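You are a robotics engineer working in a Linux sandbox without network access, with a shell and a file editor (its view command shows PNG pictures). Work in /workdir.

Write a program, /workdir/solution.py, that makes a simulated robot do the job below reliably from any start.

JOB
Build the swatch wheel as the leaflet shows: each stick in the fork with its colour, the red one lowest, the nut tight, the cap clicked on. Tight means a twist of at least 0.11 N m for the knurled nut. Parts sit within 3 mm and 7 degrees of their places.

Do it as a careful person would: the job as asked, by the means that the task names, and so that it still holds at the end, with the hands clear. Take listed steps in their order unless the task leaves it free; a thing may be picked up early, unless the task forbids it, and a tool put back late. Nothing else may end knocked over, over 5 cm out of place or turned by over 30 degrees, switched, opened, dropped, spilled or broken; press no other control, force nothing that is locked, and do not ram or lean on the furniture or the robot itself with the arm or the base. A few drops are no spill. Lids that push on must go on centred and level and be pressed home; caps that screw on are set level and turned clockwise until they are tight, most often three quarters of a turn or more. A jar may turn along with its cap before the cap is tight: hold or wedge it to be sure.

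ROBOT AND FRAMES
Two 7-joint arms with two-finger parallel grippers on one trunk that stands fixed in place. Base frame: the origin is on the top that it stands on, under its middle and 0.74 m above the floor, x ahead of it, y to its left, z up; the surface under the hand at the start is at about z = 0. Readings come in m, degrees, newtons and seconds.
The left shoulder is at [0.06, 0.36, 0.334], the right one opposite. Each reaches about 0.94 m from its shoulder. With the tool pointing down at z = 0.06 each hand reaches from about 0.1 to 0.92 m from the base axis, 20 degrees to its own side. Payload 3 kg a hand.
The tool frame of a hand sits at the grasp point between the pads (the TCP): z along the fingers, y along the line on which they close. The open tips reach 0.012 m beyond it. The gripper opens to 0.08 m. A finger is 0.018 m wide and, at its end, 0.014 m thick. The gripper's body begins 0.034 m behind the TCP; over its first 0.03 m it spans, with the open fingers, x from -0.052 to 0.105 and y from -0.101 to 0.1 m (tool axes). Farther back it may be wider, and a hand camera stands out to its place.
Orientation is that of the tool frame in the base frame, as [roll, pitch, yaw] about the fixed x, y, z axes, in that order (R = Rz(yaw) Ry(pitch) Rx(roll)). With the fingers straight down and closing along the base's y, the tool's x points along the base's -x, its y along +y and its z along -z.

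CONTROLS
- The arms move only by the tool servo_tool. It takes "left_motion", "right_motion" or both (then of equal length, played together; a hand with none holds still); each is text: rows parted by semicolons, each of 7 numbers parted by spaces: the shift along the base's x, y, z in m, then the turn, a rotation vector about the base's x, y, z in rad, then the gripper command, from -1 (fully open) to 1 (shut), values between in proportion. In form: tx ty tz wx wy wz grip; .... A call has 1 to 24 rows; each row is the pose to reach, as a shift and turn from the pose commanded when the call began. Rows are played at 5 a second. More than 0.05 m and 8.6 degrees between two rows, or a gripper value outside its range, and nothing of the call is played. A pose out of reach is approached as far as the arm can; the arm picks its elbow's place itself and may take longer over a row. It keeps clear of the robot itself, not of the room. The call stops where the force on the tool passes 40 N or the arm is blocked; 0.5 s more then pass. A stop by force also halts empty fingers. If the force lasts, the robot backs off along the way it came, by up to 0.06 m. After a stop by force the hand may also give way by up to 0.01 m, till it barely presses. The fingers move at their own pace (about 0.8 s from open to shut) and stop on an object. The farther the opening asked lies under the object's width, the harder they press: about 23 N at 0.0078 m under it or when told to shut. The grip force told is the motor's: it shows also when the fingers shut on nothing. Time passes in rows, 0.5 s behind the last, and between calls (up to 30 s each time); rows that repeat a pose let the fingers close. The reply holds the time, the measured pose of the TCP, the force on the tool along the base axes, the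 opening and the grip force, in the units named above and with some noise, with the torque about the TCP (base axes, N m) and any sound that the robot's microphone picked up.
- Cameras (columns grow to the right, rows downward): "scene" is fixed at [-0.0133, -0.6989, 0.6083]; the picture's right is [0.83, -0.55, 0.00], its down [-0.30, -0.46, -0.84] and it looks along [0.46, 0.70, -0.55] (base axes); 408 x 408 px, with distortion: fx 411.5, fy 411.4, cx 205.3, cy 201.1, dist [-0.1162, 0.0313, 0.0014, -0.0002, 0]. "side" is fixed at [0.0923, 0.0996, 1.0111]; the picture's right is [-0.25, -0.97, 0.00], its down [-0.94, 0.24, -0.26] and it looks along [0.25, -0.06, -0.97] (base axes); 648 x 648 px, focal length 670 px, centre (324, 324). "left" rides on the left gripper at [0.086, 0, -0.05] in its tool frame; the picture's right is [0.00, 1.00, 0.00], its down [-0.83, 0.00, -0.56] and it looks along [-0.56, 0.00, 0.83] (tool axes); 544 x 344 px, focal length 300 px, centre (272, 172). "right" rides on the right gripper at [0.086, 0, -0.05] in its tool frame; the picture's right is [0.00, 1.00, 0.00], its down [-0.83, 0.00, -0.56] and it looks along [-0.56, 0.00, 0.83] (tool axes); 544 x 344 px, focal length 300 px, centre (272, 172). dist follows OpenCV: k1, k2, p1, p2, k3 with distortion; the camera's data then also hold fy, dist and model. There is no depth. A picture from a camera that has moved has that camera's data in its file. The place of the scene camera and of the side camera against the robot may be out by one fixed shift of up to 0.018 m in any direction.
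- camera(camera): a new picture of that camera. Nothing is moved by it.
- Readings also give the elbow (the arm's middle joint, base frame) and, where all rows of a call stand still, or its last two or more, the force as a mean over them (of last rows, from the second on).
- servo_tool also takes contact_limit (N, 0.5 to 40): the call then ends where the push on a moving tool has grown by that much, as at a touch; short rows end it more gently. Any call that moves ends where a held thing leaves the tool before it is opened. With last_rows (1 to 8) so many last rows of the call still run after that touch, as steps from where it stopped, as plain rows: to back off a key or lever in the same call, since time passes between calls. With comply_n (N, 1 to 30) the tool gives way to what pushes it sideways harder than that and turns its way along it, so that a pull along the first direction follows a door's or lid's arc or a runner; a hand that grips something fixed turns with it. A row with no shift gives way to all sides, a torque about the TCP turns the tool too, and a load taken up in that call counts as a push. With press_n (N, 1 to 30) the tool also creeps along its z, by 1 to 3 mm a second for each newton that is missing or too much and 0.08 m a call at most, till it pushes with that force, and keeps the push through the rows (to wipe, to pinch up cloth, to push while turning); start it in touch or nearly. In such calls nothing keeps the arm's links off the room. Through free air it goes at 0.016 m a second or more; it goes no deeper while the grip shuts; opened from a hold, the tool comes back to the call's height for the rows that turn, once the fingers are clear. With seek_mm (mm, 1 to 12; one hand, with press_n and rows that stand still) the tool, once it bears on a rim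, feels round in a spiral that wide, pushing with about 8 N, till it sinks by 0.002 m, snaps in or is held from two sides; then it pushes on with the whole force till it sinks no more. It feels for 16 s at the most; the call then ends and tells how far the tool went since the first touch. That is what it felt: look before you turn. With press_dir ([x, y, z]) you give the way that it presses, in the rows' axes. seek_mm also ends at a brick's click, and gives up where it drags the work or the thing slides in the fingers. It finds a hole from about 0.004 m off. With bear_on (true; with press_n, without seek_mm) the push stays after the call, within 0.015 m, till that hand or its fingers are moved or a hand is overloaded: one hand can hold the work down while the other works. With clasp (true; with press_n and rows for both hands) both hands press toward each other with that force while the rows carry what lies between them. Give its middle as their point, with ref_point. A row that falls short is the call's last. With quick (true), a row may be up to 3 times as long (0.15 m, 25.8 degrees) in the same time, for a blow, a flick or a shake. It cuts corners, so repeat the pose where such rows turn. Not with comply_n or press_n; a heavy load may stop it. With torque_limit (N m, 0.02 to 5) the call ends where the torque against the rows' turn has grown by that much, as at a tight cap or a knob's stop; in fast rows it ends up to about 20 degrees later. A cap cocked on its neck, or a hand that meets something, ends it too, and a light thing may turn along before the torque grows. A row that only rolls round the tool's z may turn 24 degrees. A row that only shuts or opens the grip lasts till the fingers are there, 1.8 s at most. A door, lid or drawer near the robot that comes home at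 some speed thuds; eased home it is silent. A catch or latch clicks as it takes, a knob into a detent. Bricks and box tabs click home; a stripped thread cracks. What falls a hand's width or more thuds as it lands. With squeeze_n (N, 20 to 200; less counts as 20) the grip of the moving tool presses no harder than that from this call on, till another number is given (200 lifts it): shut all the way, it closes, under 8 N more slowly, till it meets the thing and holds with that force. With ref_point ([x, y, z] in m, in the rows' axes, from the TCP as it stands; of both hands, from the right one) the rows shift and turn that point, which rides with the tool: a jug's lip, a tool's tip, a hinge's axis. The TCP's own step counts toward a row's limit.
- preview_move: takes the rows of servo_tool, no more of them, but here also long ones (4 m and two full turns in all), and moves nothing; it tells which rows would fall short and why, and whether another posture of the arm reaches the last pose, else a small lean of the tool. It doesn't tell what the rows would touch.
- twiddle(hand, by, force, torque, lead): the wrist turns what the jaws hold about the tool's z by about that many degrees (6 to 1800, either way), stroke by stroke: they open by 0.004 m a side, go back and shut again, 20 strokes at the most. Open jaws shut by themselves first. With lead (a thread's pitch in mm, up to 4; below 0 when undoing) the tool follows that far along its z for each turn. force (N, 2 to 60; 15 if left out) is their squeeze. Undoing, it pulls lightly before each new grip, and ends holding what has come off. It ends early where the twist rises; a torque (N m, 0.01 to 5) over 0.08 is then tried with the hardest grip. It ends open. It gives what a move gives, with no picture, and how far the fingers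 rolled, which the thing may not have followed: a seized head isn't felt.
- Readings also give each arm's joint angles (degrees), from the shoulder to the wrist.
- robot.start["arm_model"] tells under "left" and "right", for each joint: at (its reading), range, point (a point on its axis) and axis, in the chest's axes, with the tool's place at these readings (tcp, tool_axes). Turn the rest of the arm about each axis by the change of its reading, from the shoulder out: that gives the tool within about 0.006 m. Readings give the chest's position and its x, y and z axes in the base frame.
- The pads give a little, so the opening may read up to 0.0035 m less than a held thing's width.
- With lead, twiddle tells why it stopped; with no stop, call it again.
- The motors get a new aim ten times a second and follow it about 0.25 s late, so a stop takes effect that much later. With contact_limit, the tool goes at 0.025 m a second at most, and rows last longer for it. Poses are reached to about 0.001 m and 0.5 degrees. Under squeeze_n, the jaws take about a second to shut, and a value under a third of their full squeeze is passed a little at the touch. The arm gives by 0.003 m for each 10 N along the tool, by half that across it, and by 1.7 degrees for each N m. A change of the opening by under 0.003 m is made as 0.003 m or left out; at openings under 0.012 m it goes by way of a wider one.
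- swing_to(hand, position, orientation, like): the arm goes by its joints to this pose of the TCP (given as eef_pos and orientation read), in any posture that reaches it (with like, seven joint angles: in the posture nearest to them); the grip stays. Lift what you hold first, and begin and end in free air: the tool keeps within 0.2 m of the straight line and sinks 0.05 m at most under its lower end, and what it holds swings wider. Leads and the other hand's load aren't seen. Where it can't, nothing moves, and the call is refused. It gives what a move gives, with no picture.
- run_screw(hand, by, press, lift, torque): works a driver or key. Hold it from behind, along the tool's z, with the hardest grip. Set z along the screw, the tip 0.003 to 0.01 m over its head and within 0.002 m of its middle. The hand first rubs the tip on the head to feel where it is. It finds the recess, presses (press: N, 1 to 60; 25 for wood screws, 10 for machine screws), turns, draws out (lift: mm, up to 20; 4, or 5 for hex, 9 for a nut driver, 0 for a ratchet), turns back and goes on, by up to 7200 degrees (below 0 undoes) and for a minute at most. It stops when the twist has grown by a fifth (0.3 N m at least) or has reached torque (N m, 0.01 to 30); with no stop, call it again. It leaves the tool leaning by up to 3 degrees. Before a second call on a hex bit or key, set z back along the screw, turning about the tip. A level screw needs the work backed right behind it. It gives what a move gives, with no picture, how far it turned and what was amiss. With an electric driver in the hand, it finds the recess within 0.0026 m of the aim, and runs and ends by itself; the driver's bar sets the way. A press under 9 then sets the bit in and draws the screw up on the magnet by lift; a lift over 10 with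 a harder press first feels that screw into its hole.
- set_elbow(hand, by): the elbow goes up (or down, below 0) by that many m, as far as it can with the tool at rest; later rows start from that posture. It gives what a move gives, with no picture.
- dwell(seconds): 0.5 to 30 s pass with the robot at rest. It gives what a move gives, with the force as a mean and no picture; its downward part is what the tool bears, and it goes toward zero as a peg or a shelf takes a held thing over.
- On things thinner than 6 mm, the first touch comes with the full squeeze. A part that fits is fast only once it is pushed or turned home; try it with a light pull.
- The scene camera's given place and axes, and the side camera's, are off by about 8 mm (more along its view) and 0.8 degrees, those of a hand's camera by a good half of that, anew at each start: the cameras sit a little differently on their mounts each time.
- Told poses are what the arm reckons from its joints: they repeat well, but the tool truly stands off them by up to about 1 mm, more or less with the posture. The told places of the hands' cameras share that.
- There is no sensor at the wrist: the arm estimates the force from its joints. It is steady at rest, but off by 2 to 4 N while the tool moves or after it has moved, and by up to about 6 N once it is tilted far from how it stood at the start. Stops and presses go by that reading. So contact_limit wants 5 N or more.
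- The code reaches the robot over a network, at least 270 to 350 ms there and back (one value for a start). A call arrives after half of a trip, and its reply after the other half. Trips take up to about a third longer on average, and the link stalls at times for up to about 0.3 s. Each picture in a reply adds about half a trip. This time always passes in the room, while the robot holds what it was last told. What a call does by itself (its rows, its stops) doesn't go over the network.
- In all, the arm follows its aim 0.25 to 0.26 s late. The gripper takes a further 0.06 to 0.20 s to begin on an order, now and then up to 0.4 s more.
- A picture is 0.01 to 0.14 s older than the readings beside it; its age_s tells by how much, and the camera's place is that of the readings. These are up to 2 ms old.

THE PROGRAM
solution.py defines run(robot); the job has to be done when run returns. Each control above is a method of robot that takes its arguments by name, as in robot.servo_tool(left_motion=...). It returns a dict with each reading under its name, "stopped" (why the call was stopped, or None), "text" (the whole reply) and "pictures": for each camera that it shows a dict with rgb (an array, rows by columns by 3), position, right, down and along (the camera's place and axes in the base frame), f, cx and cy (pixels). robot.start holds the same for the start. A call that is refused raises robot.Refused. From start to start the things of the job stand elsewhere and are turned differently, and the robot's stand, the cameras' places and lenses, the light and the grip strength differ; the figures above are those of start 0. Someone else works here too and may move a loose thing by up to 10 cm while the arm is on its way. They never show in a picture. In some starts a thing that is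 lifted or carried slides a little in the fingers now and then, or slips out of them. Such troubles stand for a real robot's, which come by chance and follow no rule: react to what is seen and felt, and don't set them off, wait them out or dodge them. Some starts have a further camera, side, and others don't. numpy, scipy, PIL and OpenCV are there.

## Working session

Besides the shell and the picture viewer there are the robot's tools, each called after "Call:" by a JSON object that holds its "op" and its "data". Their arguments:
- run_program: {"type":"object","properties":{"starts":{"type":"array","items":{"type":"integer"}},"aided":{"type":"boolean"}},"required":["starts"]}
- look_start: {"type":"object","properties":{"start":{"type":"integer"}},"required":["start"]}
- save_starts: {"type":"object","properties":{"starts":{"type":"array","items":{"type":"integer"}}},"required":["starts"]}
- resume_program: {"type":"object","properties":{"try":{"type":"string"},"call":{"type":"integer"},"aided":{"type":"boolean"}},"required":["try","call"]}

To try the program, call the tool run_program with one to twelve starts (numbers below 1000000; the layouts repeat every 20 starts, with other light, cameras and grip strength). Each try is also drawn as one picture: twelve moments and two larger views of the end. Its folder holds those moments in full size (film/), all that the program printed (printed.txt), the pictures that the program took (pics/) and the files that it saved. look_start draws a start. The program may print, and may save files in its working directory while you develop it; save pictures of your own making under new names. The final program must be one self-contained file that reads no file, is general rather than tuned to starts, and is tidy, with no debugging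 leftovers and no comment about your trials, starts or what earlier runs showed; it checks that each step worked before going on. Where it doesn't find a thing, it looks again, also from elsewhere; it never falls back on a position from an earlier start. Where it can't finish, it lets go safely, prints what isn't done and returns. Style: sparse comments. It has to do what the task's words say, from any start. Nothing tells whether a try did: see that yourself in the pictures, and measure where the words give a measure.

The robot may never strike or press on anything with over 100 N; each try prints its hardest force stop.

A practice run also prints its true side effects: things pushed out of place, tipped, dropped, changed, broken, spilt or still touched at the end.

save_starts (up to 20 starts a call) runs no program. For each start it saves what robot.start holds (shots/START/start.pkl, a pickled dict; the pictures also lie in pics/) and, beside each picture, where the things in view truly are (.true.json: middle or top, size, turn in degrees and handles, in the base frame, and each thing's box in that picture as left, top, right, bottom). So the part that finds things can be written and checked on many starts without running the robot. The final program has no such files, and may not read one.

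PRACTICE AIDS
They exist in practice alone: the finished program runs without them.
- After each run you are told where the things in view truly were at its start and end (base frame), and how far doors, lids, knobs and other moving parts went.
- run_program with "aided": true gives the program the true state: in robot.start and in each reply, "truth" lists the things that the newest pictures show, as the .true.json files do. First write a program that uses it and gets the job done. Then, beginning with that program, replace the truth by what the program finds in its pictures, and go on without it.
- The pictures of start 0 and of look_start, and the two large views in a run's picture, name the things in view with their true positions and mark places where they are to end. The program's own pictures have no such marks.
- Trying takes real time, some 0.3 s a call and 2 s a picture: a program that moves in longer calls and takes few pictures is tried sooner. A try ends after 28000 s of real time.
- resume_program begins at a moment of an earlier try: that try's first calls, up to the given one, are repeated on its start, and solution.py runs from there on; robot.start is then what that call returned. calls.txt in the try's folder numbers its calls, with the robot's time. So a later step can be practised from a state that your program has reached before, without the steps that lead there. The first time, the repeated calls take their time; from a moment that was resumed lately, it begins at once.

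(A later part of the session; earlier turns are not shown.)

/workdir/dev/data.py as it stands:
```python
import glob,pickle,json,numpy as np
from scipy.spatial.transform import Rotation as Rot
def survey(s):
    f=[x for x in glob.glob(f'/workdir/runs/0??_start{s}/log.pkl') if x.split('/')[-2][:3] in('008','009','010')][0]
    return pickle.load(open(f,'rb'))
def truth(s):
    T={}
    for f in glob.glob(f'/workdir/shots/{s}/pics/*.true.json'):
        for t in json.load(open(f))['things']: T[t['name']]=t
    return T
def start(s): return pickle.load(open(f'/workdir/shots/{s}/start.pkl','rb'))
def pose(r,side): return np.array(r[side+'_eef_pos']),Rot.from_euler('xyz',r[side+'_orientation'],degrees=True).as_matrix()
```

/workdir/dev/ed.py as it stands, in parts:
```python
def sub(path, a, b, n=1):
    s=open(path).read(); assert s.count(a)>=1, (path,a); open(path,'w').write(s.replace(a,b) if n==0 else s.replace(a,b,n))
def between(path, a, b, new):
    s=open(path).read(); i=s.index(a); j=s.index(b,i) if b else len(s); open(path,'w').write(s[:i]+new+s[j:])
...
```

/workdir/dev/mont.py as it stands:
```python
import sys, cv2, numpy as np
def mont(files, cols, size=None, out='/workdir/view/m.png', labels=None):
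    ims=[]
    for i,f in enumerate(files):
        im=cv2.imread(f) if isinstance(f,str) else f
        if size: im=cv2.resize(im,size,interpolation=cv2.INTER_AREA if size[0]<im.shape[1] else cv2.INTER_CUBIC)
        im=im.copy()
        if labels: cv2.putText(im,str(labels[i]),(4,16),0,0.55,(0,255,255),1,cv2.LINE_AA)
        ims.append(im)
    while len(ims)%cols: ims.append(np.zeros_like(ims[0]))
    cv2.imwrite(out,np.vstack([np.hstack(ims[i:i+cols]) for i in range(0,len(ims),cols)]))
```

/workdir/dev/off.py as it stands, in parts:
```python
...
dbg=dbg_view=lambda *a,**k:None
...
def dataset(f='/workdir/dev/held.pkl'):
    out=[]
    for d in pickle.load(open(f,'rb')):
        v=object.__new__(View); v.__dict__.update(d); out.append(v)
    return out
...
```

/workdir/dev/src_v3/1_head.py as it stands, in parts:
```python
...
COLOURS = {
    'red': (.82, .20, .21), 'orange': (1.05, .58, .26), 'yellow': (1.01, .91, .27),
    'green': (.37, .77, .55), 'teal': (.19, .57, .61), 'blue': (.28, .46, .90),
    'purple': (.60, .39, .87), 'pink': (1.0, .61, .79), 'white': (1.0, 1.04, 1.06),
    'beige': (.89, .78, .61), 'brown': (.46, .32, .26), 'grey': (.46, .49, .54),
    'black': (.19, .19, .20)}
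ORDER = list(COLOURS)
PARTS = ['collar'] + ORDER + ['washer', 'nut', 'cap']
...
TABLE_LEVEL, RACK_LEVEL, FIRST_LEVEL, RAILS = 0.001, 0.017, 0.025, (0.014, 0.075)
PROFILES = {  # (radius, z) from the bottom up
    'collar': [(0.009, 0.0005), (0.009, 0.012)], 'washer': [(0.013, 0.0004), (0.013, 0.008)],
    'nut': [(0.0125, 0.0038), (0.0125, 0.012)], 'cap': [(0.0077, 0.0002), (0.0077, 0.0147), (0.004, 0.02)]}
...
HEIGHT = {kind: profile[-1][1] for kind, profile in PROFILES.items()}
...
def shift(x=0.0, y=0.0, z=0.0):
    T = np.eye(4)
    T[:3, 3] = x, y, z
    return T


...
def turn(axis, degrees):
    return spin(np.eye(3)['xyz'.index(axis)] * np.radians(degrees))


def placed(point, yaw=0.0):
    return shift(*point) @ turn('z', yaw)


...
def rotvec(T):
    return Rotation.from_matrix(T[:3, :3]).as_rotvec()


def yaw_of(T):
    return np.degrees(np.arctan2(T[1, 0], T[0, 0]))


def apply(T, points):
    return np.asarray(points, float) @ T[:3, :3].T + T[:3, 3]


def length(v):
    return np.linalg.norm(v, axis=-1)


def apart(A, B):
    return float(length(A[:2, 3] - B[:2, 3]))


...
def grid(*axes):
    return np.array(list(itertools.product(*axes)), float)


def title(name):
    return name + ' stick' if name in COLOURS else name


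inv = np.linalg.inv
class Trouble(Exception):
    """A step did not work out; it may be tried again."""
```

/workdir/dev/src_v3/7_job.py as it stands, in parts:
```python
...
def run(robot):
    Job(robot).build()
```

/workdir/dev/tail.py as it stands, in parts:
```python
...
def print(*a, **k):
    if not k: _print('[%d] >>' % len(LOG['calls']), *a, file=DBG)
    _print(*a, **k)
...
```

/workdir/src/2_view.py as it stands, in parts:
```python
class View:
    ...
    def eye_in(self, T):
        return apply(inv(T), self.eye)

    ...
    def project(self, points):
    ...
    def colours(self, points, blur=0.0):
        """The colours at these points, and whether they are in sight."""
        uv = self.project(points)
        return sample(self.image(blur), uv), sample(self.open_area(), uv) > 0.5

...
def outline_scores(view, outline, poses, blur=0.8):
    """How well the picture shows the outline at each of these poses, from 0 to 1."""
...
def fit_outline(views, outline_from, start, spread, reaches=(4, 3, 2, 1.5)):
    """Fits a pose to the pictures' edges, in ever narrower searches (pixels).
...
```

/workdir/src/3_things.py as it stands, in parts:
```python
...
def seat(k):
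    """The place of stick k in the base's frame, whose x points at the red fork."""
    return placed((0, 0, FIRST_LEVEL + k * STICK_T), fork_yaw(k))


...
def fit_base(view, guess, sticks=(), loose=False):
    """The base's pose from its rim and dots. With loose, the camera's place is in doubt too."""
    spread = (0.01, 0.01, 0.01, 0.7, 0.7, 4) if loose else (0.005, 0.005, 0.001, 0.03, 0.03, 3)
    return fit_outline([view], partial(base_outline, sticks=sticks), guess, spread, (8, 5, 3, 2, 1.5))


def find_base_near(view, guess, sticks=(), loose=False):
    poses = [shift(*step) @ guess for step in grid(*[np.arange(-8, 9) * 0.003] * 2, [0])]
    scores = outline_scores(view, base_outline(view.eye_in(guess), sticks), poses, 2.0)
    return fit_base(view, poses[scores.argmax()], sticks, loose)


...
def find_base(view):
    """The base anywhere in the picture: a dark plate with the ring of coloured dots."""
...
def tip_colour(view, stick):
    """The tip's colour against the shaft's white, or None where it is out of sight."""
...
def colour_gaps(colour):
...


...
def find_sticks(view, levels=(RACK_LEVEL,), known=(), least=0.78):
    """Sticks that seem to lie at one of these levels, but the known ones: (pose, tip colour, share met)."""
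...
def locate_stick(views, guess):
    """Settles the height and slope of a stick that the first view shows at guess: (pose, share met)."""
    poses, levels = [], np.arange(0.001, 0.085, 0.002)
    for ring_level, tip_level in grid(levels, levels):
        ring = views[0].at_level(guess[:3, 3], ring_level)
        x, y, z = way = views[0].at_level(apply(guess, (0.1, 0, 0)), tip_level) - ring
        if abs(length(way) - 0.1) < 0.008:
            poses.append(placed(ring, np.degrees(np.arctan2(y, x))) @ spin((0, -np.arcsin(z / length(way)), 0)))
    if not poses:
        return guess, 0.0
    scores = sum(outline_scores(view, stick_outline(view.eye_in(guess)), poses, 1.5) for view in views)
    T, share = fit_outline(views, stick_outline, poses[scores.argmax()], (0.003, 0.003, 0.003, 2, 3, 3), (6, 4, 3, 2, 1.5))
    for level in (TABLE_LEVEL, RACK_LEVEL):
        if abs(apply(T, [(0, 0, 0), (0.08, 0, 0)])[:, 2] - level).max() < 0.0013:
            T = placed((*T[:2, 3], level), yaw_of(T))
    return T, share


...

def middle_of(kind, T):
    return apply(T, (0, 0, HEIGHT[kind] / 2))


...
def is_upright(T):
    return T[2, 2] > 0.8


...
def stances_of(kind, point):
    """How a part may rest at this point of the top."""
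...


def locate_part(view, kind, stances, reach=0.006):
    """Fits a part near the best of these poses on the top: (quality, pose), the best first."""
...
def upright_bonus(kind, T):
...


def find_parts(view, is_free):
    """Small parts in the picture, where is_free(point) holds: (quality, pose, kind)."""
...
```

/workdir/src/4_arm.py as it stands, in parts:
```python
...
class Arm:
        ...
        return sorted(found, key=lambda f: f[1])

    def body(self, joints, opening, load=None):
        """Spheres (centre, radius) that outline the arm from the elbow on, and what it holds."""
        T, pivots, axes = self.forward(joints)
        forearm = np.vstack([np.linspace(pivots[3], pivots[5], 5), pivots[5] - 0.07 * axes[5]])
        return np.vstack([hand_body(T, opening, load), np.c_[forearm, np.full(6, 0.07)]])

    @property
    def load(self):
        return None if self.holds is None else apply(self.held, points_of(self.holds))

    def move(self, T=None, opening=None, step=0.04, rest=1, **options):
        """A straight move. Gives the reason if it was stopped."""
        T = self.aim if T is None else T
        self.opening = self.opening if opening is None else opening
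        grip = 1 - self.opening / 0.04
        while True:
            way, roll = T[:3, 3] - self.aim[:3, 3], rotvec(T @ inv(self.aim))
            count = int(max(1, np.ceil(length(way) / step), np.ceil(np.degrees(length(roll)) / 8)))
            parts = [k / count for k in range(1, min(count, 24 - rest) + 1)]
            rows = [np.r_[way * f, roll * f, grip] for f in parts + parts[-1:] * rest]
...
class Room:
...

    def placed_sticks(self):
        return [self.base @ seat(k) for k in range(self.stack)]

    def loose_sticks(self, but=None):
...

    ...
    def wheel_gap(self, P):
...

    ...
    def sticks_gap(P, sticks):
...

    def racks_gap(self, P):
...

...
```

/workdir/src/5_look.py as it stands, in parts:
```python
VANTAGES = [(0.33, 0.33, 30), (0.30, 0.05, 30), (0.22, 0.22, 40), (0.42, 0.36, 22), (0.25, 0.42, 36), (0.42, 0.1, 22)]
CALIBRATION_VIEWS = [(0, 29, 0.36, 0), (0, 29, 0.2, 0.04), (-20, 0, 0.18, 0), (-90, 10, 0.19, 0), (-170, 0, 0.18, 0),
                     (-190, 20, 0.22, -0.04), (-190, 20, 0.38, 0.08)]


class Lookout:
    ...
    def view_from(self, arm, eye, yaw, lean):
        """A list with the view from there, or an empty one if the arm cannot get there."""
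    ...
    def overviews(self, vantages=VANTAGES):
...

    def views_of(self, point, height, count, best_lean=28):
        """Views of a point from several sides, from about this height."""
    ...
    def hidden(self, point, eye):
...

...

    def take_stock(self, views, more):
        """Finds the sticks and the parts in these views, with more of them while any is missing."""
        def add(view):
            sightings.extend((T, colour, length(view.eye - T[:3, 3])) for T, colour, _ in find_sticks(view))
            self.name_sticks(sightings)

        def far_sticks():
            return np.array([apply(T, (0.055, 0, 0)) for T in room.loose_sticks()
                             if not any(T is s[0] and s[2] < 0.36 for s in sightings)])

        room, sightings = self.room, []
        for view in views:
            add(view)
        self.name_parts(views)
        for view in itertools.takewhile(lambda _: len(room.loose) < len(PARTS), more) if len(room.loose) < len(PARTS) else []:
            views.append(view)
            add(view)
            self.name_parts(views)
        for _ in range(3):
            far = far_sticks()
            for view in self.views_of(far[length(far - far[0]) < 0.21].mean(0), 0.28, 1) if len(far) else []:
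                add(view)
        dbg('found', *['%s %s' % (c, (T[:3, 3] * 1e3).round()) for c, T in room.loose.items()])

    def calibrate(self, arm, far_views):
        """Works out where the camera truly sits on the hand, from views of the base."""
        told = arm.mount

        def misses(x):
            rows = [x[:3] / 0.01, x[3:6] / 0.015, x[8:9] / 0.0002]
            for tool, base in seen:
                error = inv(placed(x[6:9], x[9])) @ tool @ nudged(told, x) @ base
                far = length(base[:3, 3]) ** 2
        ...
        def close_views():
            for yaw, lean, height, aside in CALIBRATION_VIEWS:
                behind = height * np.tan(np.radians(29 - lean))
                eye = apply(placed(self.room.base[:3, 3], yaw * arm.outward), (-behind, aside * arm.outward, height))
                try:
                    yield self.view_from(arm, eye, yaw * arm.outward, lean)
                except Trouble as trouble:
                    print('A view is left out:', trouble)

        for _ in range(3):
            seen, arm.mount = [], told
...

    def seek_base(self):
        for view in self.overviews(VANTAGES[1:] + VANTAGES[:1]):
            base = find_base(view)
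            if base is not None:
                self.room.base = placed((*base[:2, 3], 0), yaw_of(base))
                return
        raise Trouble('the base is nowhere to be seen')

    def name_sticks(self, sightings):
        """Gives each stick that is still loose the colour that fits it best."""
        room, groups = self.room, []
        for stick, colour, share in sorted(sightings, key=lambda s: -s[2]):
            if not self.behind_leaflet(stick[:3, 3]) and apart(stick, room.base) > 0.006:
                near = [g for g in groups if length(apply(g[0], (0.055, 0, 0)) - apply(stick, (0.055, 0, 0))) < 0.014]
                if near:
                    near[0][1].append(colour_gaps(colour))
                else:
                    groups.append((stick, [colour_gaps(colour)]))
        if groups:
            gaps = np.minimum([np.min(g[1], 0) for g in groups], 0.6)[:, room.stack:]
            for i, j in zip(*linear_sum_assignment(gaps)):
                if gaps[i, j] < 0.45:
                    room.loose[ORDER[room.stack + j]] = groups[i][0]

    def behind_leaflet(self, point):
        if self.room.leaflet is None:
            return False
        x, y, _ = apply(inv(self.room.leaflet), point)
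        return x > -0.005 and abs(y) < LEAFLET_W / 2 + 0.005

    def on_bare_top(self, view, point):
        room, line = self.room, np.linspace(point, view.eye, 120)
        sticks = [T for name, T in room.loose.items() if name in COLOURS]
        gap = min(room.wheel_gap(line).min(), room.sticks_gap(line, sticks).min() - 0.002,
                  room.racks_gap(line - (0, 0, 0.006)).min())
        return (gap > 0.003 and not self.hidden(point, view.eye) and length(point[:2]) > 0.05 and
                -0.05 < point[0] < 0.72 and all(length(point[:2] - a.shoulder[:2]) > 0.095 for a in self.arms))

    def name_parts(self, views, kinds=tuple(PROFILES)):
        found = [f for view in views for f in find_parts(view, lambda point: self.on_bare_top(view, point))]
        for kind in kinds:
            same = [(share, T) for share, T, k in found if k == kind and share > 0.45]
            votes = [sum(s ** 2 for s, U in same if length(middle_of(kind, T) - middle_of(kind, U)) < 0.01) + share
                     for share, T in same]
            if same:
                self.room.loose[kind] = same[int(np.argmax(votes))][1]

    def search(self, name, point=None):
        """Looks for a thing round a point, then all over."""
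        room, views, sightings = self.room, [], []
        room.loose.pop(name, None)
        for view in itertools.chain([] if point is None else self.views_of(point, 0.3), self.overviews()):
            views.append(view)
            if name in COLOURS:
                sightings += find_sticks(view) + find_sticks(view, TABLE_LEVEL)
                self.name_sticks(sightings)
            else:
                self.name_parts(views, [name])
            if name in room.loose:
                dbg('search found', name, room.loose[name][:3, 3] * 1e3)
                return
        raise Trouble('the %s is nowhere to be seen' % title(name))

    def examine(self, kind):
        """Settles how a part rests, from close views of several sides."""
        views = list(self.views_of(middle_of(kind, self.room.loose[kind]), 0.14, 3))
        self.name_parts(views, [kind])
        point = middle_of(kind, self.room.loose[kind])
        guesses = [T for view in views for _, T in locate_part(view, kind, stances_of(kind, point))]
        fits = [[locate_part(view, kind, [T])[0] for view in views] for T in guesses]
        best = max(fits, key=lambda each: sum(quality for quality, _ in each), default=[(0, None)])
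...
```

```bash
cd /workdir; cat dev/off.py dev/ed.py dev/t4.py dev/summ.py; ls runs | tail -30; for i in 30 31 32 33; do echo "== t$i"; cat dev/t$i.py; done
```

```text
import sys,glob,pickle,time,types; sys.path.insert(0,'/workdir/dev')
import numpy as np, cv2
dbg=dbg_view=lambda *a,**k:None
for f in sorted(glob.glob('/workdir/src/[1-8]*.py')): exec(compile(open(f).read(),f,'exec'))
from data import survey,truth,start
from mont import mont
np.set_printoptions(precision=2,suppress=True,linewidth=170)
def told_pose(r,side):
    T=shift(*r[side+'_eef_pos']); T[:3,:3]=Rotation.from_euler('xyz',r[side+'_orientation'],degrees=True).as_matrix(); return T
def told_cam(p):
    T=shift(*p['position']); T[:3,:3]=Rotation.from_matrix(np.c_[p['right'],p['down'],p['along']]).as_matrix(); return T
def old_views(log):
    arms={}; out=[]
    for l in log:
        side=l['side']; pic=l['pic'] if 'pic' in l else l['pictures'][side]; T=told_pose(l['arm'],side)
        if side not in arms:
            m=np.median(pic['rgb'].reshape(-1,3),0)/TABLE_TINT
            arms[side]=types.SimpleNamespace(mount=inv(T)@told_cam(pic),gains=(m.mean()/m).astype('float32'),finger_margin=50,side=side)
        a=arms[side]; a.pose=T; a.width=l['arm'][side+'_gripper_width']; out.append(View(pic,a))
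    return out
def draw(view,items,k=1,crop=None,rot=True):
    im=cv2.resize((255*(np.clip(view.image(),0,255)/255)**.8).astype('uint8')[:,:,::-1],None,fx=k,fy=k,interpolation=cv2.INTER_CUBIC)
    for P,col in items:
        for u,v in (view.project(P)+.5)*k-.5:
            if 0<=u<im.shape[1]-1 and 0<=v<im.shape[0]-1: im[int(round(v)),int(round(u))]=col
    if crop is not None:
        u,v=((view.project(np.array(crop[0]))+.5)*k).astype(int); im=cv2.getRectSubPix(im,crop[1],(float(u),float(v)))
    return cv2.rotate(im,cv2.ROTATE_180) if rot else im
def run_dir(n): return sorted(glob.glob('/workdir/runs/%s*'%n))[-1]
def load(n):
    L=pickle.load(open(run_dir(n)+'/log.pkl','rb')); V=[]
    last={v['side']:v for v in L['views']}
    for v in L['views']:
        a=types.SimpleNamespace(side=v['side'],pose=v['tool'],width=v['width'],mount=last[v['side']]['mount'],gains=last[v['side']]['gains'],finger_margin=6)
        w=View(L['calls'][v['call']][2]['pictures'][v['side']],a); w.tag=v['tag']; w.call=v['call']; V.append(w)
    return L,V
def pts(T,o): return apply(T,o[:,:3])
def show(V,idx,cols=3,k=1,out='/workdir/view/a.png'):
    mont([draw(V[i],[]) for i in idx],cols,None if cols<=3 else (1632//cols,1032//cols),out,['%d %s'%(i,V[i].tag) for i in idx])
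def recal(L,V,B=None,upto=None,verbose=False):
    B=L['base'] if B is None else B
    for side in ('left','right'):
        W=[v for v in V if v.arm.side==side]; seen=[]
        for v in W:
            if upto is not None and v.call>upto: continue
            b,sh=fit_base(v,B,loose=True)
            if sh>.75 and v.colours(pts(b,base_outline(v,b,())))[1].mean()>.55: seen.append((v.tool,inv(v.camera)@b))
        told=W[0].arm.mount
        def misses(x):
            rows=[x[:3]/.01,x[3:6]/.015,x[8:9]/.0002]
            for tool,base in seen:
                e=inv(placed(x[6:9],x[9]))@tool@nudged(told,x)@base; far=length(base[:3,3])**2
                rows+=[e[:3,3]/(.0003+far*np.array([.003,.003,.008])),rotvec(e)/(.015,.015,.003)]
            return np.concatenate(rows)
        f=least_squares(misses,np.r_[np.zeros(6),B[:3,3],yaw_of(B)],loss='soft_l1',x_scale=[.001]*9+[.1])
        if verbose: print(side,len(seen),f.x[:9]*1e3,'cost %.1f'%f.cost)
        for v in W: v.arm.mount=nudged(told,f.x)
    return placed((*f.x[6:8],0),f.x[9])
def zoom(v,c,outl,size=270,span=.04):
    k=size/(span*300/length(v.eye-c)); im=draw(v,[],k,(c,(size,size)),rot=False)
    for P,col in outl:
        for u in (v.project(P)-v.project(c))*k+(size-1)/2: cv2.circle(im,tuple(int(round(a)) for a in u),1,col,-1)
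    return cv2.rotate(im,cv2.ROTATE_180)
def zpart(v,kind,T,**k): return zoom(v,middle_of(kind,T),[(pts(T,part_outline(kind,v.eye_in(T))),(0,0,255))],**k)
def states(n):
    L,V=load(n); S=pickle.load(open(run_dir(n)+'/states.pkl','rb'))
    for v,s in zip(V,S): v.s=types.SimpleNamespace(**s); v.run=n; v.arm.holds,v.arm.held=s['holds'],s['held']
    return L,V
RUNS=['036_start101','036_start102','036_start105','036_start115']+['038_start%d'%s for s in (103,106,107,108,109,110,111)]
def dataset(f='/workdir/dev/held.pkl'):
    out=[]
    for d in pickle.load(open(f,'rb')):
        v=object.__new__(View); v.__dict__.update(d); out.append(v)
    return out
def job_at(run,label,L=None):
    import io
    L=L or pickle.load(open(run_dir(run)+'/log.pkl','rb')); rb=types.SimpleNamespace(start=L['start'],Refused=KeyError)
    class U(pickle.Unpickler):
        def persistent_load(s,p): return rb if p=='robot' else globals()[p]
    job=U(io.BytesIO(L['snaps'][label][2])).load(); fresh=Job(rb)
    for a,b in list(zip(fresh.room.arms,job.room.arms))+[(getattr(fresh,n),getattr(job,n)) for n in ('room','lookout','planner')]+[(fresh,job)]:
        for k,v in a.__dict__.items(): b.__dict__.setdefault(k,v)
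    return job
def desc(p): return p and '%s%d%s@%.0f(%.1f)'%(p.arm.side[0],p.grasp.lean,'s'*p.grasp.shallow,p.grasp.pose[0,3]*1e3,p.cost)
def sub(path, a, b, n=1):
    s=open(path).read(); assert s.count(a)>=1, (path,a); open(path,'w').write(s.replace(a,b) if n==0 else s.replace(a,b,n))
def between(path, a, b, new):
    s=open(path).read(); i=s.index(a); j=s.index(b,i) if b else len(s); open(path,'w').write(s[:i]+new+s[j:])
H,W,T,A,K,P,J=['/workdir/src/%s.py'%n for n in ('1_head','2_view','3_things','4_arm','5_look','6_plan','7_job')]
from off import *
W=pickle.load(open('/workdir/dev/world.pkl','rb'))
def make(s):
    rb=types.SimpleNamespace(start=start(s)); job=Job(rb); room=job.room; T=truth(s)
    room.base=placed((*W[s]['base'][:2,3],0),180); room.leaflet=W[s]['leaf']
    room.loose={n.split()[0]:placed((*t['centre'][:2],.017),t['yaw'])@shift(-.0555) for n,t in T.items() if 'stick' in n}
    room.racks=list(room.loose.values())
    room.loose.update({n.split()[1]:shift(*t['centre'][:2]) for n,t in T.items() if 'stick' not in n})
    if W[s]['cap'] is not None and room.leaflet_gap(W[s]['cap'][None,:3,3])[0]>0: room.loose['cap']=at_rest('cap',W[s]['cap'])
    return job
def desc(p): return '%s%d%s%s(%.1f)'%(p.arm.side[0],p.grasp.lean,'s'*p.grasp.shallow,'@%.0f'%(p.grasp.pose[0,3]*1e3) if p.grasp.pose[0,3]>.01 and p.cost>3 else '',p.cost)
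if __name__=='__main__':
  for s in map(int,sys.argv[1:]) if sys.argv[1:] else range(20):
    t0=time.time(); job=make(s); room=job.room; P=job.planner; out=[]
    for name in ['collar']+ORDER+['washer','nut','cap']:
        if name not in room.loose: continue
        o=[]
        for _ in range(4):
            plan=P.fitting(name)
            if plan and plan.cost<5: break
            lies=name in PROFILES and not is_upright(room.loose[name])
            move=lies and P.standing(name) or P.moving(name)
            if not move or (plan and plan.cost<move.cost+3): break
            held=inv(footing(name,room.loose[name])@move.grasp.pose)@room.loose[name]
            room.loose[name]=at_rest(name,move.goal@held); o.append(desc(move)+'>%s'%(room.loose[name][:2,3]*100).round().astype(int))
        if o or not plan or plan.cost>3: out.append('| %s %s %s'%(name,' '.join(o),desc(plan) if plan else 'NONE!!'))
    print(s,' '.join(out),'%.0fs'%(time.time()-t0),flush=True)
import sys,glob,re,pickle,numpy as np
def nums(s): return [float(x) for x in re.findall(r'-?\d+\.?\d*(?:e-?\d+)?',s)]
for d in sorted(glob.glob('/workdir/runs/%s*'%sys.argv[1])):
    print('##',d.split('/')[-1]); step=''; hov=0; tw=[]; out=[]; pr=[]
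    for l in open(d+'/dbg.txt'):
        m=re.match(r'\[(\d+)\] (.*)',l.rstrip())
        if not m: continue
        n,t=m.groups(); t=re.sub(r' +',' ',t); w=t.split()
        if not w: continue
        if t.startswith('==== STEP'): step=t[10:]; hov=0
        elif w[0] in('hover','entry'):
            hov+=1
            if hov>1: out.append('%s %s retry %d'%(n,step,hov))
        elif w[0]=='held' and w[1]!='free':
            v=nums(t)
            if max(map(abs,v[0:3]))>1 or v[6]<.4: out.append(n+' '+t)
        elif w[0]=='>>' and 'left out' not in t or w[0] in('refused','search'): out.append(n+' '+t[:150])
        elif w[0]=='twiddle': tw.append(w[2])
        elif w[0]=='press': pr.append(w[1]+w[2][0])
        elif w[0]=='on' and w[2]=='cap': pr.append('%s'%w[3])
        elif w[0]=='on' and (w[2]!='nut' and (abs(float(w[3])-{'collar':12,'washer':49.5}[w[2]])>1.2) or float(w[4])<.5): out.append(n+' '+t)
        elif w[0]=='seated' and float(w[-2])<.6: out.append(n+' '+step+' '+t)
        elif w[0]=='base' and float(w[-1])<.75: out.append(n+' '+t)
        elif w[0] in 'lr' and 'stopped' in t and not re.search('as much as was asked|torque asked',t): out.append(n+' '+step+' '+t[t.index('stopped'):][:110])
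    L=pickle.load(open(d+'/log.pkl','rb'))
    for i,c in enumerate(L['calls']):
        if isinstance(c[2],dict):
            for k,v in c[2].items():
                if 'leant' in k or (k=='heard' and v!='snap') or 'touch' in k and 'since' not in k: out.append('%d %s %s'%(i+1,k,v))
    print('\n'.join(out)); print('twiddles',len(tw),tw[-4:],'press',pr)
022_start0
023_start0
024_start0
025_start0
026_start0
027_start0
028_start0
029_start0
030_start0
031_start0
032_start0
033_start0
034_start0
035_start101
035_start102
035_start105
035_start115
036_start101
036_start102
036_start105
036_start115
037_start102
038_start103
038_start104
038_start106
038_start107
038_start108
038_start109
038_start110
038_start111
== t30
from off import *
D=[v for v in dataset() if v.s.tag=='ring_is_on']
def test(v,mode):
    held=v.s.held; pivot=inv(held)[0,3]
    stick,changes=v.tool@held,grid(np.arange(-2,16,.5),np.arange(-15,16)*.001)
    poses=[stick@shift(pivot)@turn('y',a)@shift(s-pivot) for a,s in changes]
    o=stick_outline(apply(inv(stick),v.eye),tip=False); o=o[o[:,0]<.02]
    if mode>=1: o[:,6]=0
    if mode>=2: o=o[length(o[:,:2])>.004]
    sc=outline_scores(v,o,poses); same=(changes[:,0]<4)&(abs(changes[:,1])<.0015)
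    return sc[same].max(),sc[~same].max(),changes[sc.argmax()]*(1,1e3)
rows=[]
for v in D:
    r=[test(v,m) for m in (0,1,2)]
    rows.append(r)
    if min(a-b for a,b,_ in r)<.02 or v.s.stopped: print(v.run[4:],v.s.i,v.s.holds,v.s.lean,'STOP' if v.s.stopped else '',*['| %.2f %.2f %s'%x for x in r])
print(np.percentile([[x[0]-x[1] for x in r] for r in rows],[5,25,50,75],axis=0))
== t31
from off import *
D=[v for v in dataset() if v.s.tag=='put_on_pin']
ims=[];lab=[]
for kind in ('collar','washer','nut','cap'):
    W=[v for v in D if v.s.holds==kind]; seen=set(); n=0
    for a,v in zip(W,W[1:]):
        if a.run==v.run and v.run not in seen and (kind=='collar' or v.run[-3:] in('107','110','111')) and n<(6 if kind=='collar' else 2)  and (kind!='cap' or v.run[-3:]!='107'):
            seen.add(v.run); n+=1; T=v.tool@v.s.prior
            c=middle_of(kind,T); o=part_outline(kind,apply(inv(T),v.eye)); o=o[v.colours(pts(T,o))[1]]
            ims.append(zoom(v,c,[(pts(T,o),(0,0,255))],size=400,span=.036)); lab.append(v.run[-3:]+kind)
mont(ims,4,None,'/workdir/view/a.png',lab)
== t32
from off import *
D=[v for v in dataset() if v.s.tag=='put_on_pin']
for kind in ('collar','washer','nut'):
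    W=[v for v in D if v.s.holds==kind]; H=HEIGHT[kind]
    Ts=[]
    for v in W:
        T,sh=fit_outline(v,lambda T:part_outline(kind,apply(inv(T),v.eye),False),v.tool@v.s.prior,(.0003,.0005,.0002,.1,.2,.01),(3,2,1.5)); Ts.append(T)
    for sign,rs in ((-1,np.arange(2.2,3.3,.1)),(0,np.arange(3.3,4.6,.1))):
        zs=np.arange(-1.6,.3,.1); S=np.zeros((len(rs),len(zs)))
        for v,T in zip(W,Ts):
            img=v.image(.5)
            for i,r in enumerate(rs):
                for j,z in enumerate(zs):
                    o=circle(r*1e-3,H+z*1e-3,sign,24); uv,n=image_edges(v,T,o)
                    S[i,j]+=np.tanh(contrast(sample(img,uv-.6*n)-sample(img,uv+.6*n),o[:,6])/15).mean()
        i,j=np.unravel_index(S.argmax(),S.shape); print(kind,sign,len(W),rs[i].round(2),zs[j].round(2),(S.max()/len(W)).round(2))
== t33
from off import *
import re
# tip colours at pick
worst=[]
for f in glob.glob('/workdir/runs/03[568]_*/dbg.txt'):
    if '104' in f or '108' in f: continue
    prev=None
    for l in open(f):
        m=re.match(r'\[\d+\] stick (\w+) \[(.*?)\] ([\d.]+) (\[.*\]|None)',l)
        if m:
            first=prev!=m[1]; prev=m[1] if first else None
            if m[4]=='None': worst.append((first,-1,-1,m[1],float(m[3]))); continue
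            g=colour_gaps(np.array(m[4][1:-1].split(),float)); k=ORDER.index(m[1]); worst.append((first,g[k],g[k]-g.min(),m[1],float(m[3])))
for first in (True,False):
    w=[x for x in worst if x[0]==first]; print(first,len(w),'none',sum(x[1]<0 for x in w),'gap',np.percentile([x[1] for x in w],[50,90,99,100]),'excess',[(x[3],round(x[1],2),round(x[2],2)) for x in sorted(w,key=lambda x:-x[2])[:6]],'share',np.percentile([x[4] for x in w],[0,1,10]))
G=np.array([colour_gaps(np.array(c)) for c in COLOURS.values()])+9*np.eye(13); print({c:(ORDER[g.argmin()],g.min().round(2)) for c,g in zip(ORDER,G)})
```

View /workdir/start0/pics/000_side.png

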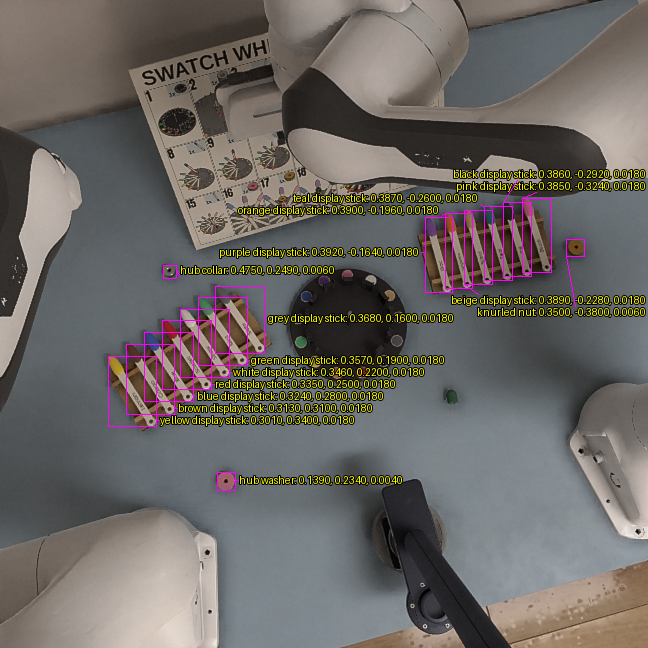

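```bash
cd /workdir/dev; python3 --version; cat > /tmp/e1.py <<'EOF'
from ed import *
between(K,"    def take_stock(","    def calibrate(",'''    def take_stock(self, views, more):
        """Finds the sticks and the parts in these views, with more of them while any is missing."""
        def add(new):
            sightings.extend((length(v.eye - T[:3, 3]), T, colour) for v in new for T, colour, _ in find_sticks(v))
            return self.name_sticks(sightings)

        sightings = []
        far = add(views)
        self.name_parts(views)
        while len(self.room.loose) < len(PARTS):
            view = next(more, None)
            if view is None:
                break
            views.append(view)
            far = add([view])
            self.name_parts(views)
        for _ in range(3):
            if len(far):
                far = add(self.views_of(far[length(far - far[0]) < 0.21].mean(0), 0.28, 1))
        dbg('found', len(far), *['%s %s' % (c, (T[:3, 3] * 1e3).round()) for c, T in self.room.loose.items()])

''')
sub(K,'''                try:
                    yield self.view_from(arm, eye, yaw * arm.outward, lean)
                except Trouble as trouble:
                    print('A view is left out:', trouble)
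''','''                yield from self.view_from(arm, eye, yaw * arm.outward, lean)
''')
between(K,"    def seek_base(","    def behind_leaflet(",'''    def seek_base(self):
        room = self.room
        for view in self.overviews(VANTAGES[1:] + VANTAGES[:1]):
            base = find_base(view)
            if base is None and room.stack:
                base, share = find_base_near(view, room.base, room.seats, reach=0.105)
                base = base if share > 0.7 else None
            if base is not None:
                room.base = placed((*base[:2, 3], 0), yaw_of(base))
                self.doubted.discard('base')
                return
        raise Trouble('the base is nowhere to be seen')

    def name_sticks(self, sightings):
        """Gives each stick in the racks the colour that fits it best. Tells which were seen from afar only."""
        room, groups = self.room, []
        for distance, stick, colour in sorted(sightings, key=lambda s: s[0]):
            same = [group for group in groups if length(middle_of('red', group[1]) - middle_of('red', stick)) < 0.014]
            if same:
                np.minimum(same[0][2], colour_gaps(colour), out=same[0][2])
            elif not self.behind_leaflet(stick[:3, 3]):
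                groups.append((distance, stick, np.minimum(colour_gaps(colour), 0.6)))
        groups = [group for group in groups
                  if any(0.02 < apart(group[1], T) < 0.07 and group[1][:3, 0] @ T[:3, 0] > 0.99 for _, T, _ in groups)]
        room.racks = [stick for _, stick, _ in groups]
        room.loose = {name: T for name, T in room.loose.items() if name in PROFILES}
        gaps = np.reshape([group[2] for group in groups], (-1, len(ORDER)))
        room.loose.update({ORDER[j]: room.racks[i] for i, j in zip(*linear_sum_assignment(gaps)) if gaps[i, j] < 0.45})
        return np.array([middle_of('red', stick) for distance, stick, _ in groups if distance > 0.36])

''')
between(K,"    def on_bare_top(",None,'''    def on_bare_top(self, view, point):
        room, line = self.room, np.linspace(point, view.eye, 120)
        gap = min(room.wheel_gap(line).min(), room.sticks_gap(line, room.loose_sticks()).min() - 0.002,
                  room.racks_gap(line - (0, 0, 0.006)).min())
        return (gap > 0.003 and not self.hidden(point, view.eye) and length(point[:2]) > 0.05 and
                -0.05 < point[0] < 0.72 and all(length(point[:2] - a.shoulder[:2]) > 0.095 for a in self.arms))

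    def name_parts(self, views, kinds=tuple(PROFILES)):
        found = [f for view in views for f in find_parts(view, partial(self.on_bare_top, view))]
        for kind in kinds:
            same = [(share, T) for share, T, k in found if k == kind and share > 0.45]
            votes = [sum(s ** 2 for s, U in same if length(middle_of(kind, T) - middle_of(kind, U)) < 0.01) + share
                     for share, T in same]
            if same:
                self.note(kind, same[int(np.argmax(votes))][1])

    def note(self, name, T):
        self.room.loose[name] = T
        self.doubted.discard(name)
        if name == 'cap' or (name in PROFILES and not is_upright(T)):
            self.doubted.add(name)

    def spot_stick(self, colour, view):
        """Looks for a stick among those of a picture that are not accounted for, and then at it from near by."""
        def fits(tint, slack):
            gaps = colour_gaps(tint)
            return gaps[ORDER.index(colour)] < min(0.35, gaps[room.stack:].min() + slack)

        room = self.room
        for guess, tint, _ in find_sticks(view, STRAY_LEVELS, room.placed_sticks() + room.loose_sticks(), 0.6):
            if fits(tint, 0.1) and not self.behind_leaflet(guess[:3, 3]):
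                views = [view] + list(self.views_of(middle_of(colour, guess), 0.22, 2, 10))
                T, share = locate_stick(views, guess)
                tints = [tint for tint in (tip_colour(v, T) for v in views) if tint is not None]
                dbg('spot', colour, T[:3, 3] * 1e3, T[:3, 0], T[:3, 2], share, np.array(tints))
                if len(views) > 1 and share > 0.55 and tints and fits(np.median(tints, 0), 0.03):
                    room.loose[colour] = T
                    return

    def search(self, name, point=None):
        """Looks for a thing round a point, then all over."""
        self.room.loose.pop(name, None)
        for view in itertools.chain([] if point is None else self.views_of(point, 0.3, 3), self.overviews()):
            if name in COLOURS:
                self.spot_stick(name, view)
            else:
                self.name_parts([view], [name])
            if name in self.room.loose:
                dbg('search found', name, self.room.loose[name][:3, 3] * 1e3)
                return
        raise Trouble('the %s is nowhere to be seen' % title(name))

    def examine(self, kind):
        """Settles how a part rests, from close views of several sides."""
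        views = list(self.views_of(middle_of(kind, self.room.loose[kind]), 0.14, 3))
        self.name_parts(views, [kind])
        point = middle_of(kind, self.room.loose[kind])
        guesses = [T for view in views for _, T in locate_part(view, kind, stances_of(kind, point))]
        fits = [[locate_part(view, kind, [T])[0] for view in views] for T in guesses]
        best = max(fits, key=lambda each: sum(q + upright_bonus(kind, T) for q, T in each), default=[(0, None)])
        quality, T = max(best, key=lambda f: f[0])
        dbg('examine', kind, T is None or (T[:3, 3] * 1e3, T[:3, 2]), np.array([np.mean([q for q, _ in f]) for f in fits]))
        if quality < 0.35:
            raise Trouble('the %s is not where it was' % kind)
        self.room.loose[kind] = T
        self.doubted.discard(kind)

    def sight_base(self, view, sticks=()):
        """The base as this picture shows it, behind the placed sticks and these."""
        room = self.room
        sticks = room.seats + [inv(room.base) @ T for T in sticks]
        base, share = fit_base(view, room.base, sticks)
        if share < 0.75:
            base, share = max((base, share), find_base_near(view, room.base, sticks), key=lambda f: f[1])
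        dbg('base', base[:3, 3] * 1e3, np.degrees(rotvec(inv(room.base) @ base)), share)
        if share < 0.55:
            self.doubted.add('base')
            raise Trouble('the base is not where it was')
        room.base = placed((*base[:2, 3], 0), yaw_of(base))
        return base

    def sight(self, view, name, reach):
        """Checks that a loose thing is within reach of where it was, and refines its pose."""
        guess = self.room.loose[name]
        if name in COLOURS:
            T, share = fit_outline([view], stick_outline, guess, (0.003, 0.003, 0.0005, 0.2, 0.2, 2), (8, 5, 3, 2, 1.5))
            dbg('stick', name, (inv(guess) @ T)[:3, 3] * 1e3, share, tip_colour(view, T))
        else:
            share, T = locate_part(view, name, [guess], reach)[0]
            dbg('part', name, T[:3, 3] * 1e3, (T - guess)[:3, 3] * 1e3, share)
        if share < (0.55 if name in COLOURS else 0.35):
            raise Trouble('the %s is not where it was' % title(name))
        self.room.loose[name] = T

    def check_colour(self, view, colour):
        room, tint = self.room, tip_colour(view, self.room.loose[colour])
        if tint is not None:
            gaps = dict(zip(ORDER[room.stack:], colour_gaps(tint)[room.stack:]))
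            seen = min(gaps, key=gaps.get)
            if gaps[colour] > gaps[seen] + 0.1:
                room.loose[seen] = room.loose.pop(colour)
                raise Trouble('the stick that was taken for %s is %s' % (colour, seen))

    def sight_held(self, view):
        """Updates the pose of what the hand holds. Tells whether it has slid or tipped, and how well it shows."""
        arm = view.arm
        name, guess = arm.holds, view.tool @ arm.held
        if name in COLOURS:
            outline_from, pads = ring_outline, apply(arm.held, (inv(arm.held)[0, 3], 0, 0))
            firm, free = (0.0003, 0.001, 0.0002, 0.5, 0.3, 1), (0.003, 0.001, 0.002, 1, 3, 1)
            slides = grid(np.arange(-20, 21) * 0.001, (-0.002, 0, 0.002), np.arange(-24, 25, 1.5))
        else:
            outline_from, pads = partial(part_outline, name), middle_of(name, arm.held)
            firm, free = (0.0003, 0.0005, 0.0002, 0.1, 0.2, 0.01), (0.002, 0.0005, 0.002, 0.3, 5, 0.01)
            slides = grid(np.arange(-14, 15) * 0.0006, np.arange(-3, 8) * 0.001, np.arange(-24, 25, 6))
        outline = outline_from(view.eye_in(guess))
        outline = outline[view.colours(apply(guess, outline[:, :3]))[1]]
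        poses = [view.tool @ shift(*(pads + (x, 0, z))) @ turn('y', a) @ shift(*-pads) @ arm.held for x, z, a in slides]
        scores = outline_scores(view, outline, poses) - 0.05 * length(slides / (0.02, 0.008, 24))
        kept, kept_share = fit_outline([view], outline_from, guess, firm)
        moved, moved_share = fit_outline([view], outline_from, poses[scores.argmax()], free)
        pixels = abs(view.project(apply(moved, outline[:, :3])) - view.project(apply(guess, outline[:, :3])))[:, 1].mean()
        slid = pixels > 2.5 and moved_share > max(0.55, kept_share - 0.05)
        dbg('held', name, *[v for U, s in ((kept, kept_share), (moved, moved_share)) for v in ((inv(guess) @ U)[:3, 3] * 1e3, np.degrees(rotvec(inv(guess) @ U)), s)], pixels, 'SLID' * int(slid))
        T, share = (moved, moved_share) if slid else (kept, kept_share)
        if share > 0.35:
            arm.held = inv(view.tool) @ T
        return slid, share


''')
sub(K,"(-190, 20, 0.38, 0.08)]\n","(-190, 20, 0.38, 0.08)]\nSTRAY_LEVELS = np.linspace(-0.015, 0.05, 5)\n")
sub(T,'''def find_base_near(view, guess, sticks=(), loose=False):
    poses = [shift(*step) @ guess for step in grid(*[np.arange(-8, 9) * 0.003] * 2, [0])]''','''def find_base_near(view, guess, sticks=(), loose=False, reach=0.024):
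    poses = [shift(*step) @ guess for step in grid(*[np.arange(-reach, reach + 0.001, 0.003)] * 2, [0])]''')
sub(T,'''def middle_of(kind, T):
    return apply(T, (0, 0, HEIGHT[kind] / 2))''','''def middle_of(name, T):
    return apply(T, STICK_MIDDLE if name in COLOURS else (0, 0, HEIGHT[name] / 2))''')
sub(K,"length(middle_of('red', group[1]) - middle_of('red', stick))","length(apply(group[1], STICK_MIDDLE) - apply(stick, STICK_MIDDLE))")
sub(K,"middle_of('red', stick) for","apply(stick, STICK_MIDDLE) for")
sub(H,"TABLE_LEVEL, RACK_LEVEL","STICK_MIDDLE = (0.055, 0, 0)\nTABLE_LEVEL, RACK_LEVEL")
sub(A,'''    def placed_sticks(self):
        return [self.base @ seat(k) for k in range(self.stack)]''','''    @property
    def seats(self):
        return [seat(k) for k in range(self.stack)]

    def placed_sticks(self):
        return [self.base @ T for T in self.seats]''')
EOF
PYTHONPATH=. python3 /tmp/e1.py; cat > t34.py <<'EOF'
from off import *
D=[v for v in dataset() if v.s.tag!='ring_is_on']
LK=object.__new__(Lookout); rng=np.random.default_rng(0)
rec=[]
import off
def d(*a):
    if a[0]=='held': rec.append(a)
off.dbg=d
out={}
for v in D:
    v.arm.holds,v.arm.held=v.s.holds,v.s.prior.copy()
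    slid,sh=LK.sight_held(v); kind='stick' if v.s.holds in COLOURS else v.s.holds
    out.setdefault(kind,[]).append((slid,sh,rec[-1][8],*((inv(v.s.prior)@v.arm.held)[:3,3]*1e3)))
    if slid or sh<.45: print(v.run[4:],v.s.i,*[np.round(x,2) if not isinstance(x,str) else x for x in rec[-1][1:]])
for k,o in out.items():
    o=np.array(o,float); print(k,len(o),'slid',o[:,0].sum(),'share',np.percentile(o[:,1],[0,5,50]),'px',np.percentile(o[:,2],[50,95,100]),'mean',o[:,3:].mean(0),'sd',o[:,3:].std(0))
EOF
time python3 t34.py
```

```text
Python 3.13.15
start105 102 brown [ 0.69 -0.2   0.1 ] [ 0.03 -0.    0.26] 0.68 [ 0.65 -0.2   0.85] [0.09 0.75 0.29] 0.79 2.66 SLID
start105 103 brown [0.64 0.09 0.14] [-0.01 -0.01 -0.42] 0.71 [ 0.05 -0.07  3.15] [-0.03  4.26 -0.09] 0.94 2.78 SLID
start105 105 brown [ 0.95 -0.17  0.14] [ 0.01 -0.    0.13] 0.67 [ 0.7  -0.25  1.93] [0.04 1.93 0.46] 0.82 3.74 SLID
start105 106 brown [ 0.88 -0.01  0.15] [-0.01 -0.   -0.18] 0.66 [ 0.29 -0.1   3.35] [-0.07  2.73 -0.09] 0.94 3.75 SLID
start105 108 brown [0.39 0.1  0.06] [-0.   -0.01 -0.5 ] 0.31 [ 0.12 -0.1   4.67] [ 0.09  7.58 -0.08] 0.86 4.24 SLID
start105 109 brown [ 1.1  -0.06  0.18] [ 0.   -0.01 -0.06] 0.66 [ 0.23 -0.13  4.31] [0.05 6.71 0.03] 1.0 4.27 SLID
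start103 47 red [ 1.04 -0.16  0.22] [-0.01  0.01 -0.  ] 0.93 [ 0.62 -0.07  1.88] [ 0.04 -0.64  0.08] 0.95 4.19 SLID
start103 48 red [ 1.06 -0.18  0.21] [-0.03  0.01 -0.04] 0.82 [ 0.52 -0.03  2.51] [-0.11 -1.81  0.25] 0.98 4.64 SLID
start106 67 purple [0.55 0.09 0.29] [-0.04 -0.04  0.05] 1.0 [-0.2   0.1   1.42] [-0.18  0.52 -0.06] 1.0 2.6 SLID
start106 68 purple [0.61 0.08 0.3 ] [ 0.01 -0.03  0.09] 0.95 [-0.12  0.1   1.31] [-0.08  1.04  0.11] 0.94 2.58 SLID
start107 40 red [0.87 0.14 0.25] [ 0.    0.03 -0.16] 0.6 [-0.69 -0.03  3.26] [-0.13  7.78 -0.22] 0.98 3.88 SLID
start108 49 orange [ 0.41 -0.01  0.25] [ 0.06 -0.02 -0.12] 0.93 [ 0.08 -0.09  0.86] [-0.06 -0.28 -0.03] 0.98 2.71 SLID
start108 50 orange [ 0.46 -0.06  0.24] [-0.06 -0.03  0.05] 0.89 [ 0.17 -0.08  0.74] [-0.04 -0.1  -0.01] 0.87 2.72 SLID
start108 52 orange [ 0.42 -0.04  0.25] [ 0.04 -0.03 -0.05] 0.97 [ 0.12 -0.11  0.79] [ 0.07 -0.05  0.01] 0.97 2.65 SLID
start108 53 orange [ 0.46 -0.07  0.26] [-0.01 -0.03  0.08] 0.87 [ 0.06 -0.1   0.89] [ 0.11  0.18 -0.  ] 0.88 2.73 SLID
start108 55 orange [ 0.42 -0.1   0.26] [ 0.06 -0.03  0.02] 0.95 [ 0.12 -0.14  0.76] [0.11 0.   0.04] 1.0 2.6 SLID
start108 56 orange [ 0.47 -0.1   0.24] [-0.02 -0.02  0.1 ] 0.85 [-0.06 -0.13  1.08] [ 0.08  0.44 -0.01] 0.86 2.75 SLID
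start108 58 orange [ 0.43 -0.09  0.26] [ 0.04 -0.03  0.05] 0.98 [ 0.19 -0.13  0.69] [ 0.15 -0.18  0.04] 0.97 2.65 SLID
start108 59 orange [ 0.44 -0.08  0.24] [ 0.   -0.02  0.09] 0.88 [ 0.15 -0.12  0.78] [ 0.11 -0.19  0.06] 0.87 2.76 SLID
start108 61 orange [ 0.5  -0.05  0.29] [ 0.06 -0.01  0.  ] 0.97 [ 0.09 -0.12  0.99] [ 0.01 -0.18 -0.  ] 0.94 3.12 SLID
start108 62 orange [ 0.52 -0.06  0.27] [-0.03 -0.01  0.09] 0.89 [ 0.17 -0.1   0.9 ] [ 0.13 -0.3   0.03] 0.87 3.17 SLID
start108 64 orange [ 0.45 -0.07  0.3 ] [ 0.06 -0.03  0.01] 0.97 [ 0.1  -0.13  0.95] [-0.07 -0.59 -0.01] 0.97 3.06 SLID
start108 65 orange [ 0.53 -0.1   0.24] [-0.02 -0.02  0.16] 0.86 [ 0.15 -0.12  0.9 ] [ 0.17 -0.26  0.16] 0.86 3.11 SLID
start111 108 grey [0.62 0.25 0.27] [-0.05 -0.   -0.32] 0.93 [0.7  0.27 0.35] [ 0.13 -2.08 -0.23] 0.96 3.26 SLID
start111 109 grey [0.64 0.24 0.28] [ 0.   -0.01 -0.24] 0.94 [0.5  0.25 0.48] [ 0.04  0.1  -0.08] 0.9 2.93 SLID
collar 30 slid 0.0 share [0.54 0.62 0.8 ] px [0.75 1.02 1.33] mean [-0.02  0.05 -0.04] sd [0.15 0.12 0.1 ]
stick 323 slid 25.0 share [0.46 0.76 0.93] px [ 0.75  2.75 64.65] mean [0.05 0.01 0.16] sd [0.25 0.17 0.54]
washer 22 slid 0.0 share [0.76 0.8  0.84] px [0.21 0.83 0.91] mean [ 0.06  0.1  -0.06] sd [0.12 0.09 0.07]
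nut 22 slid 0.0 share [0.82 0.86 0.92] px [0.24 0.42 0.46] mean [-0.03  0.03  0.03] sd [0.07 0.09 0.06]
cap 20 slid 0.0 share [0.88 0.91 0.97] px [0.36 1.09 1.17] mean [-0.1   0.01 -0.05] sd [0.16 0.09 0.08]
real	1m26.157s
user	1m24.175s
sys	0m2.499s
```

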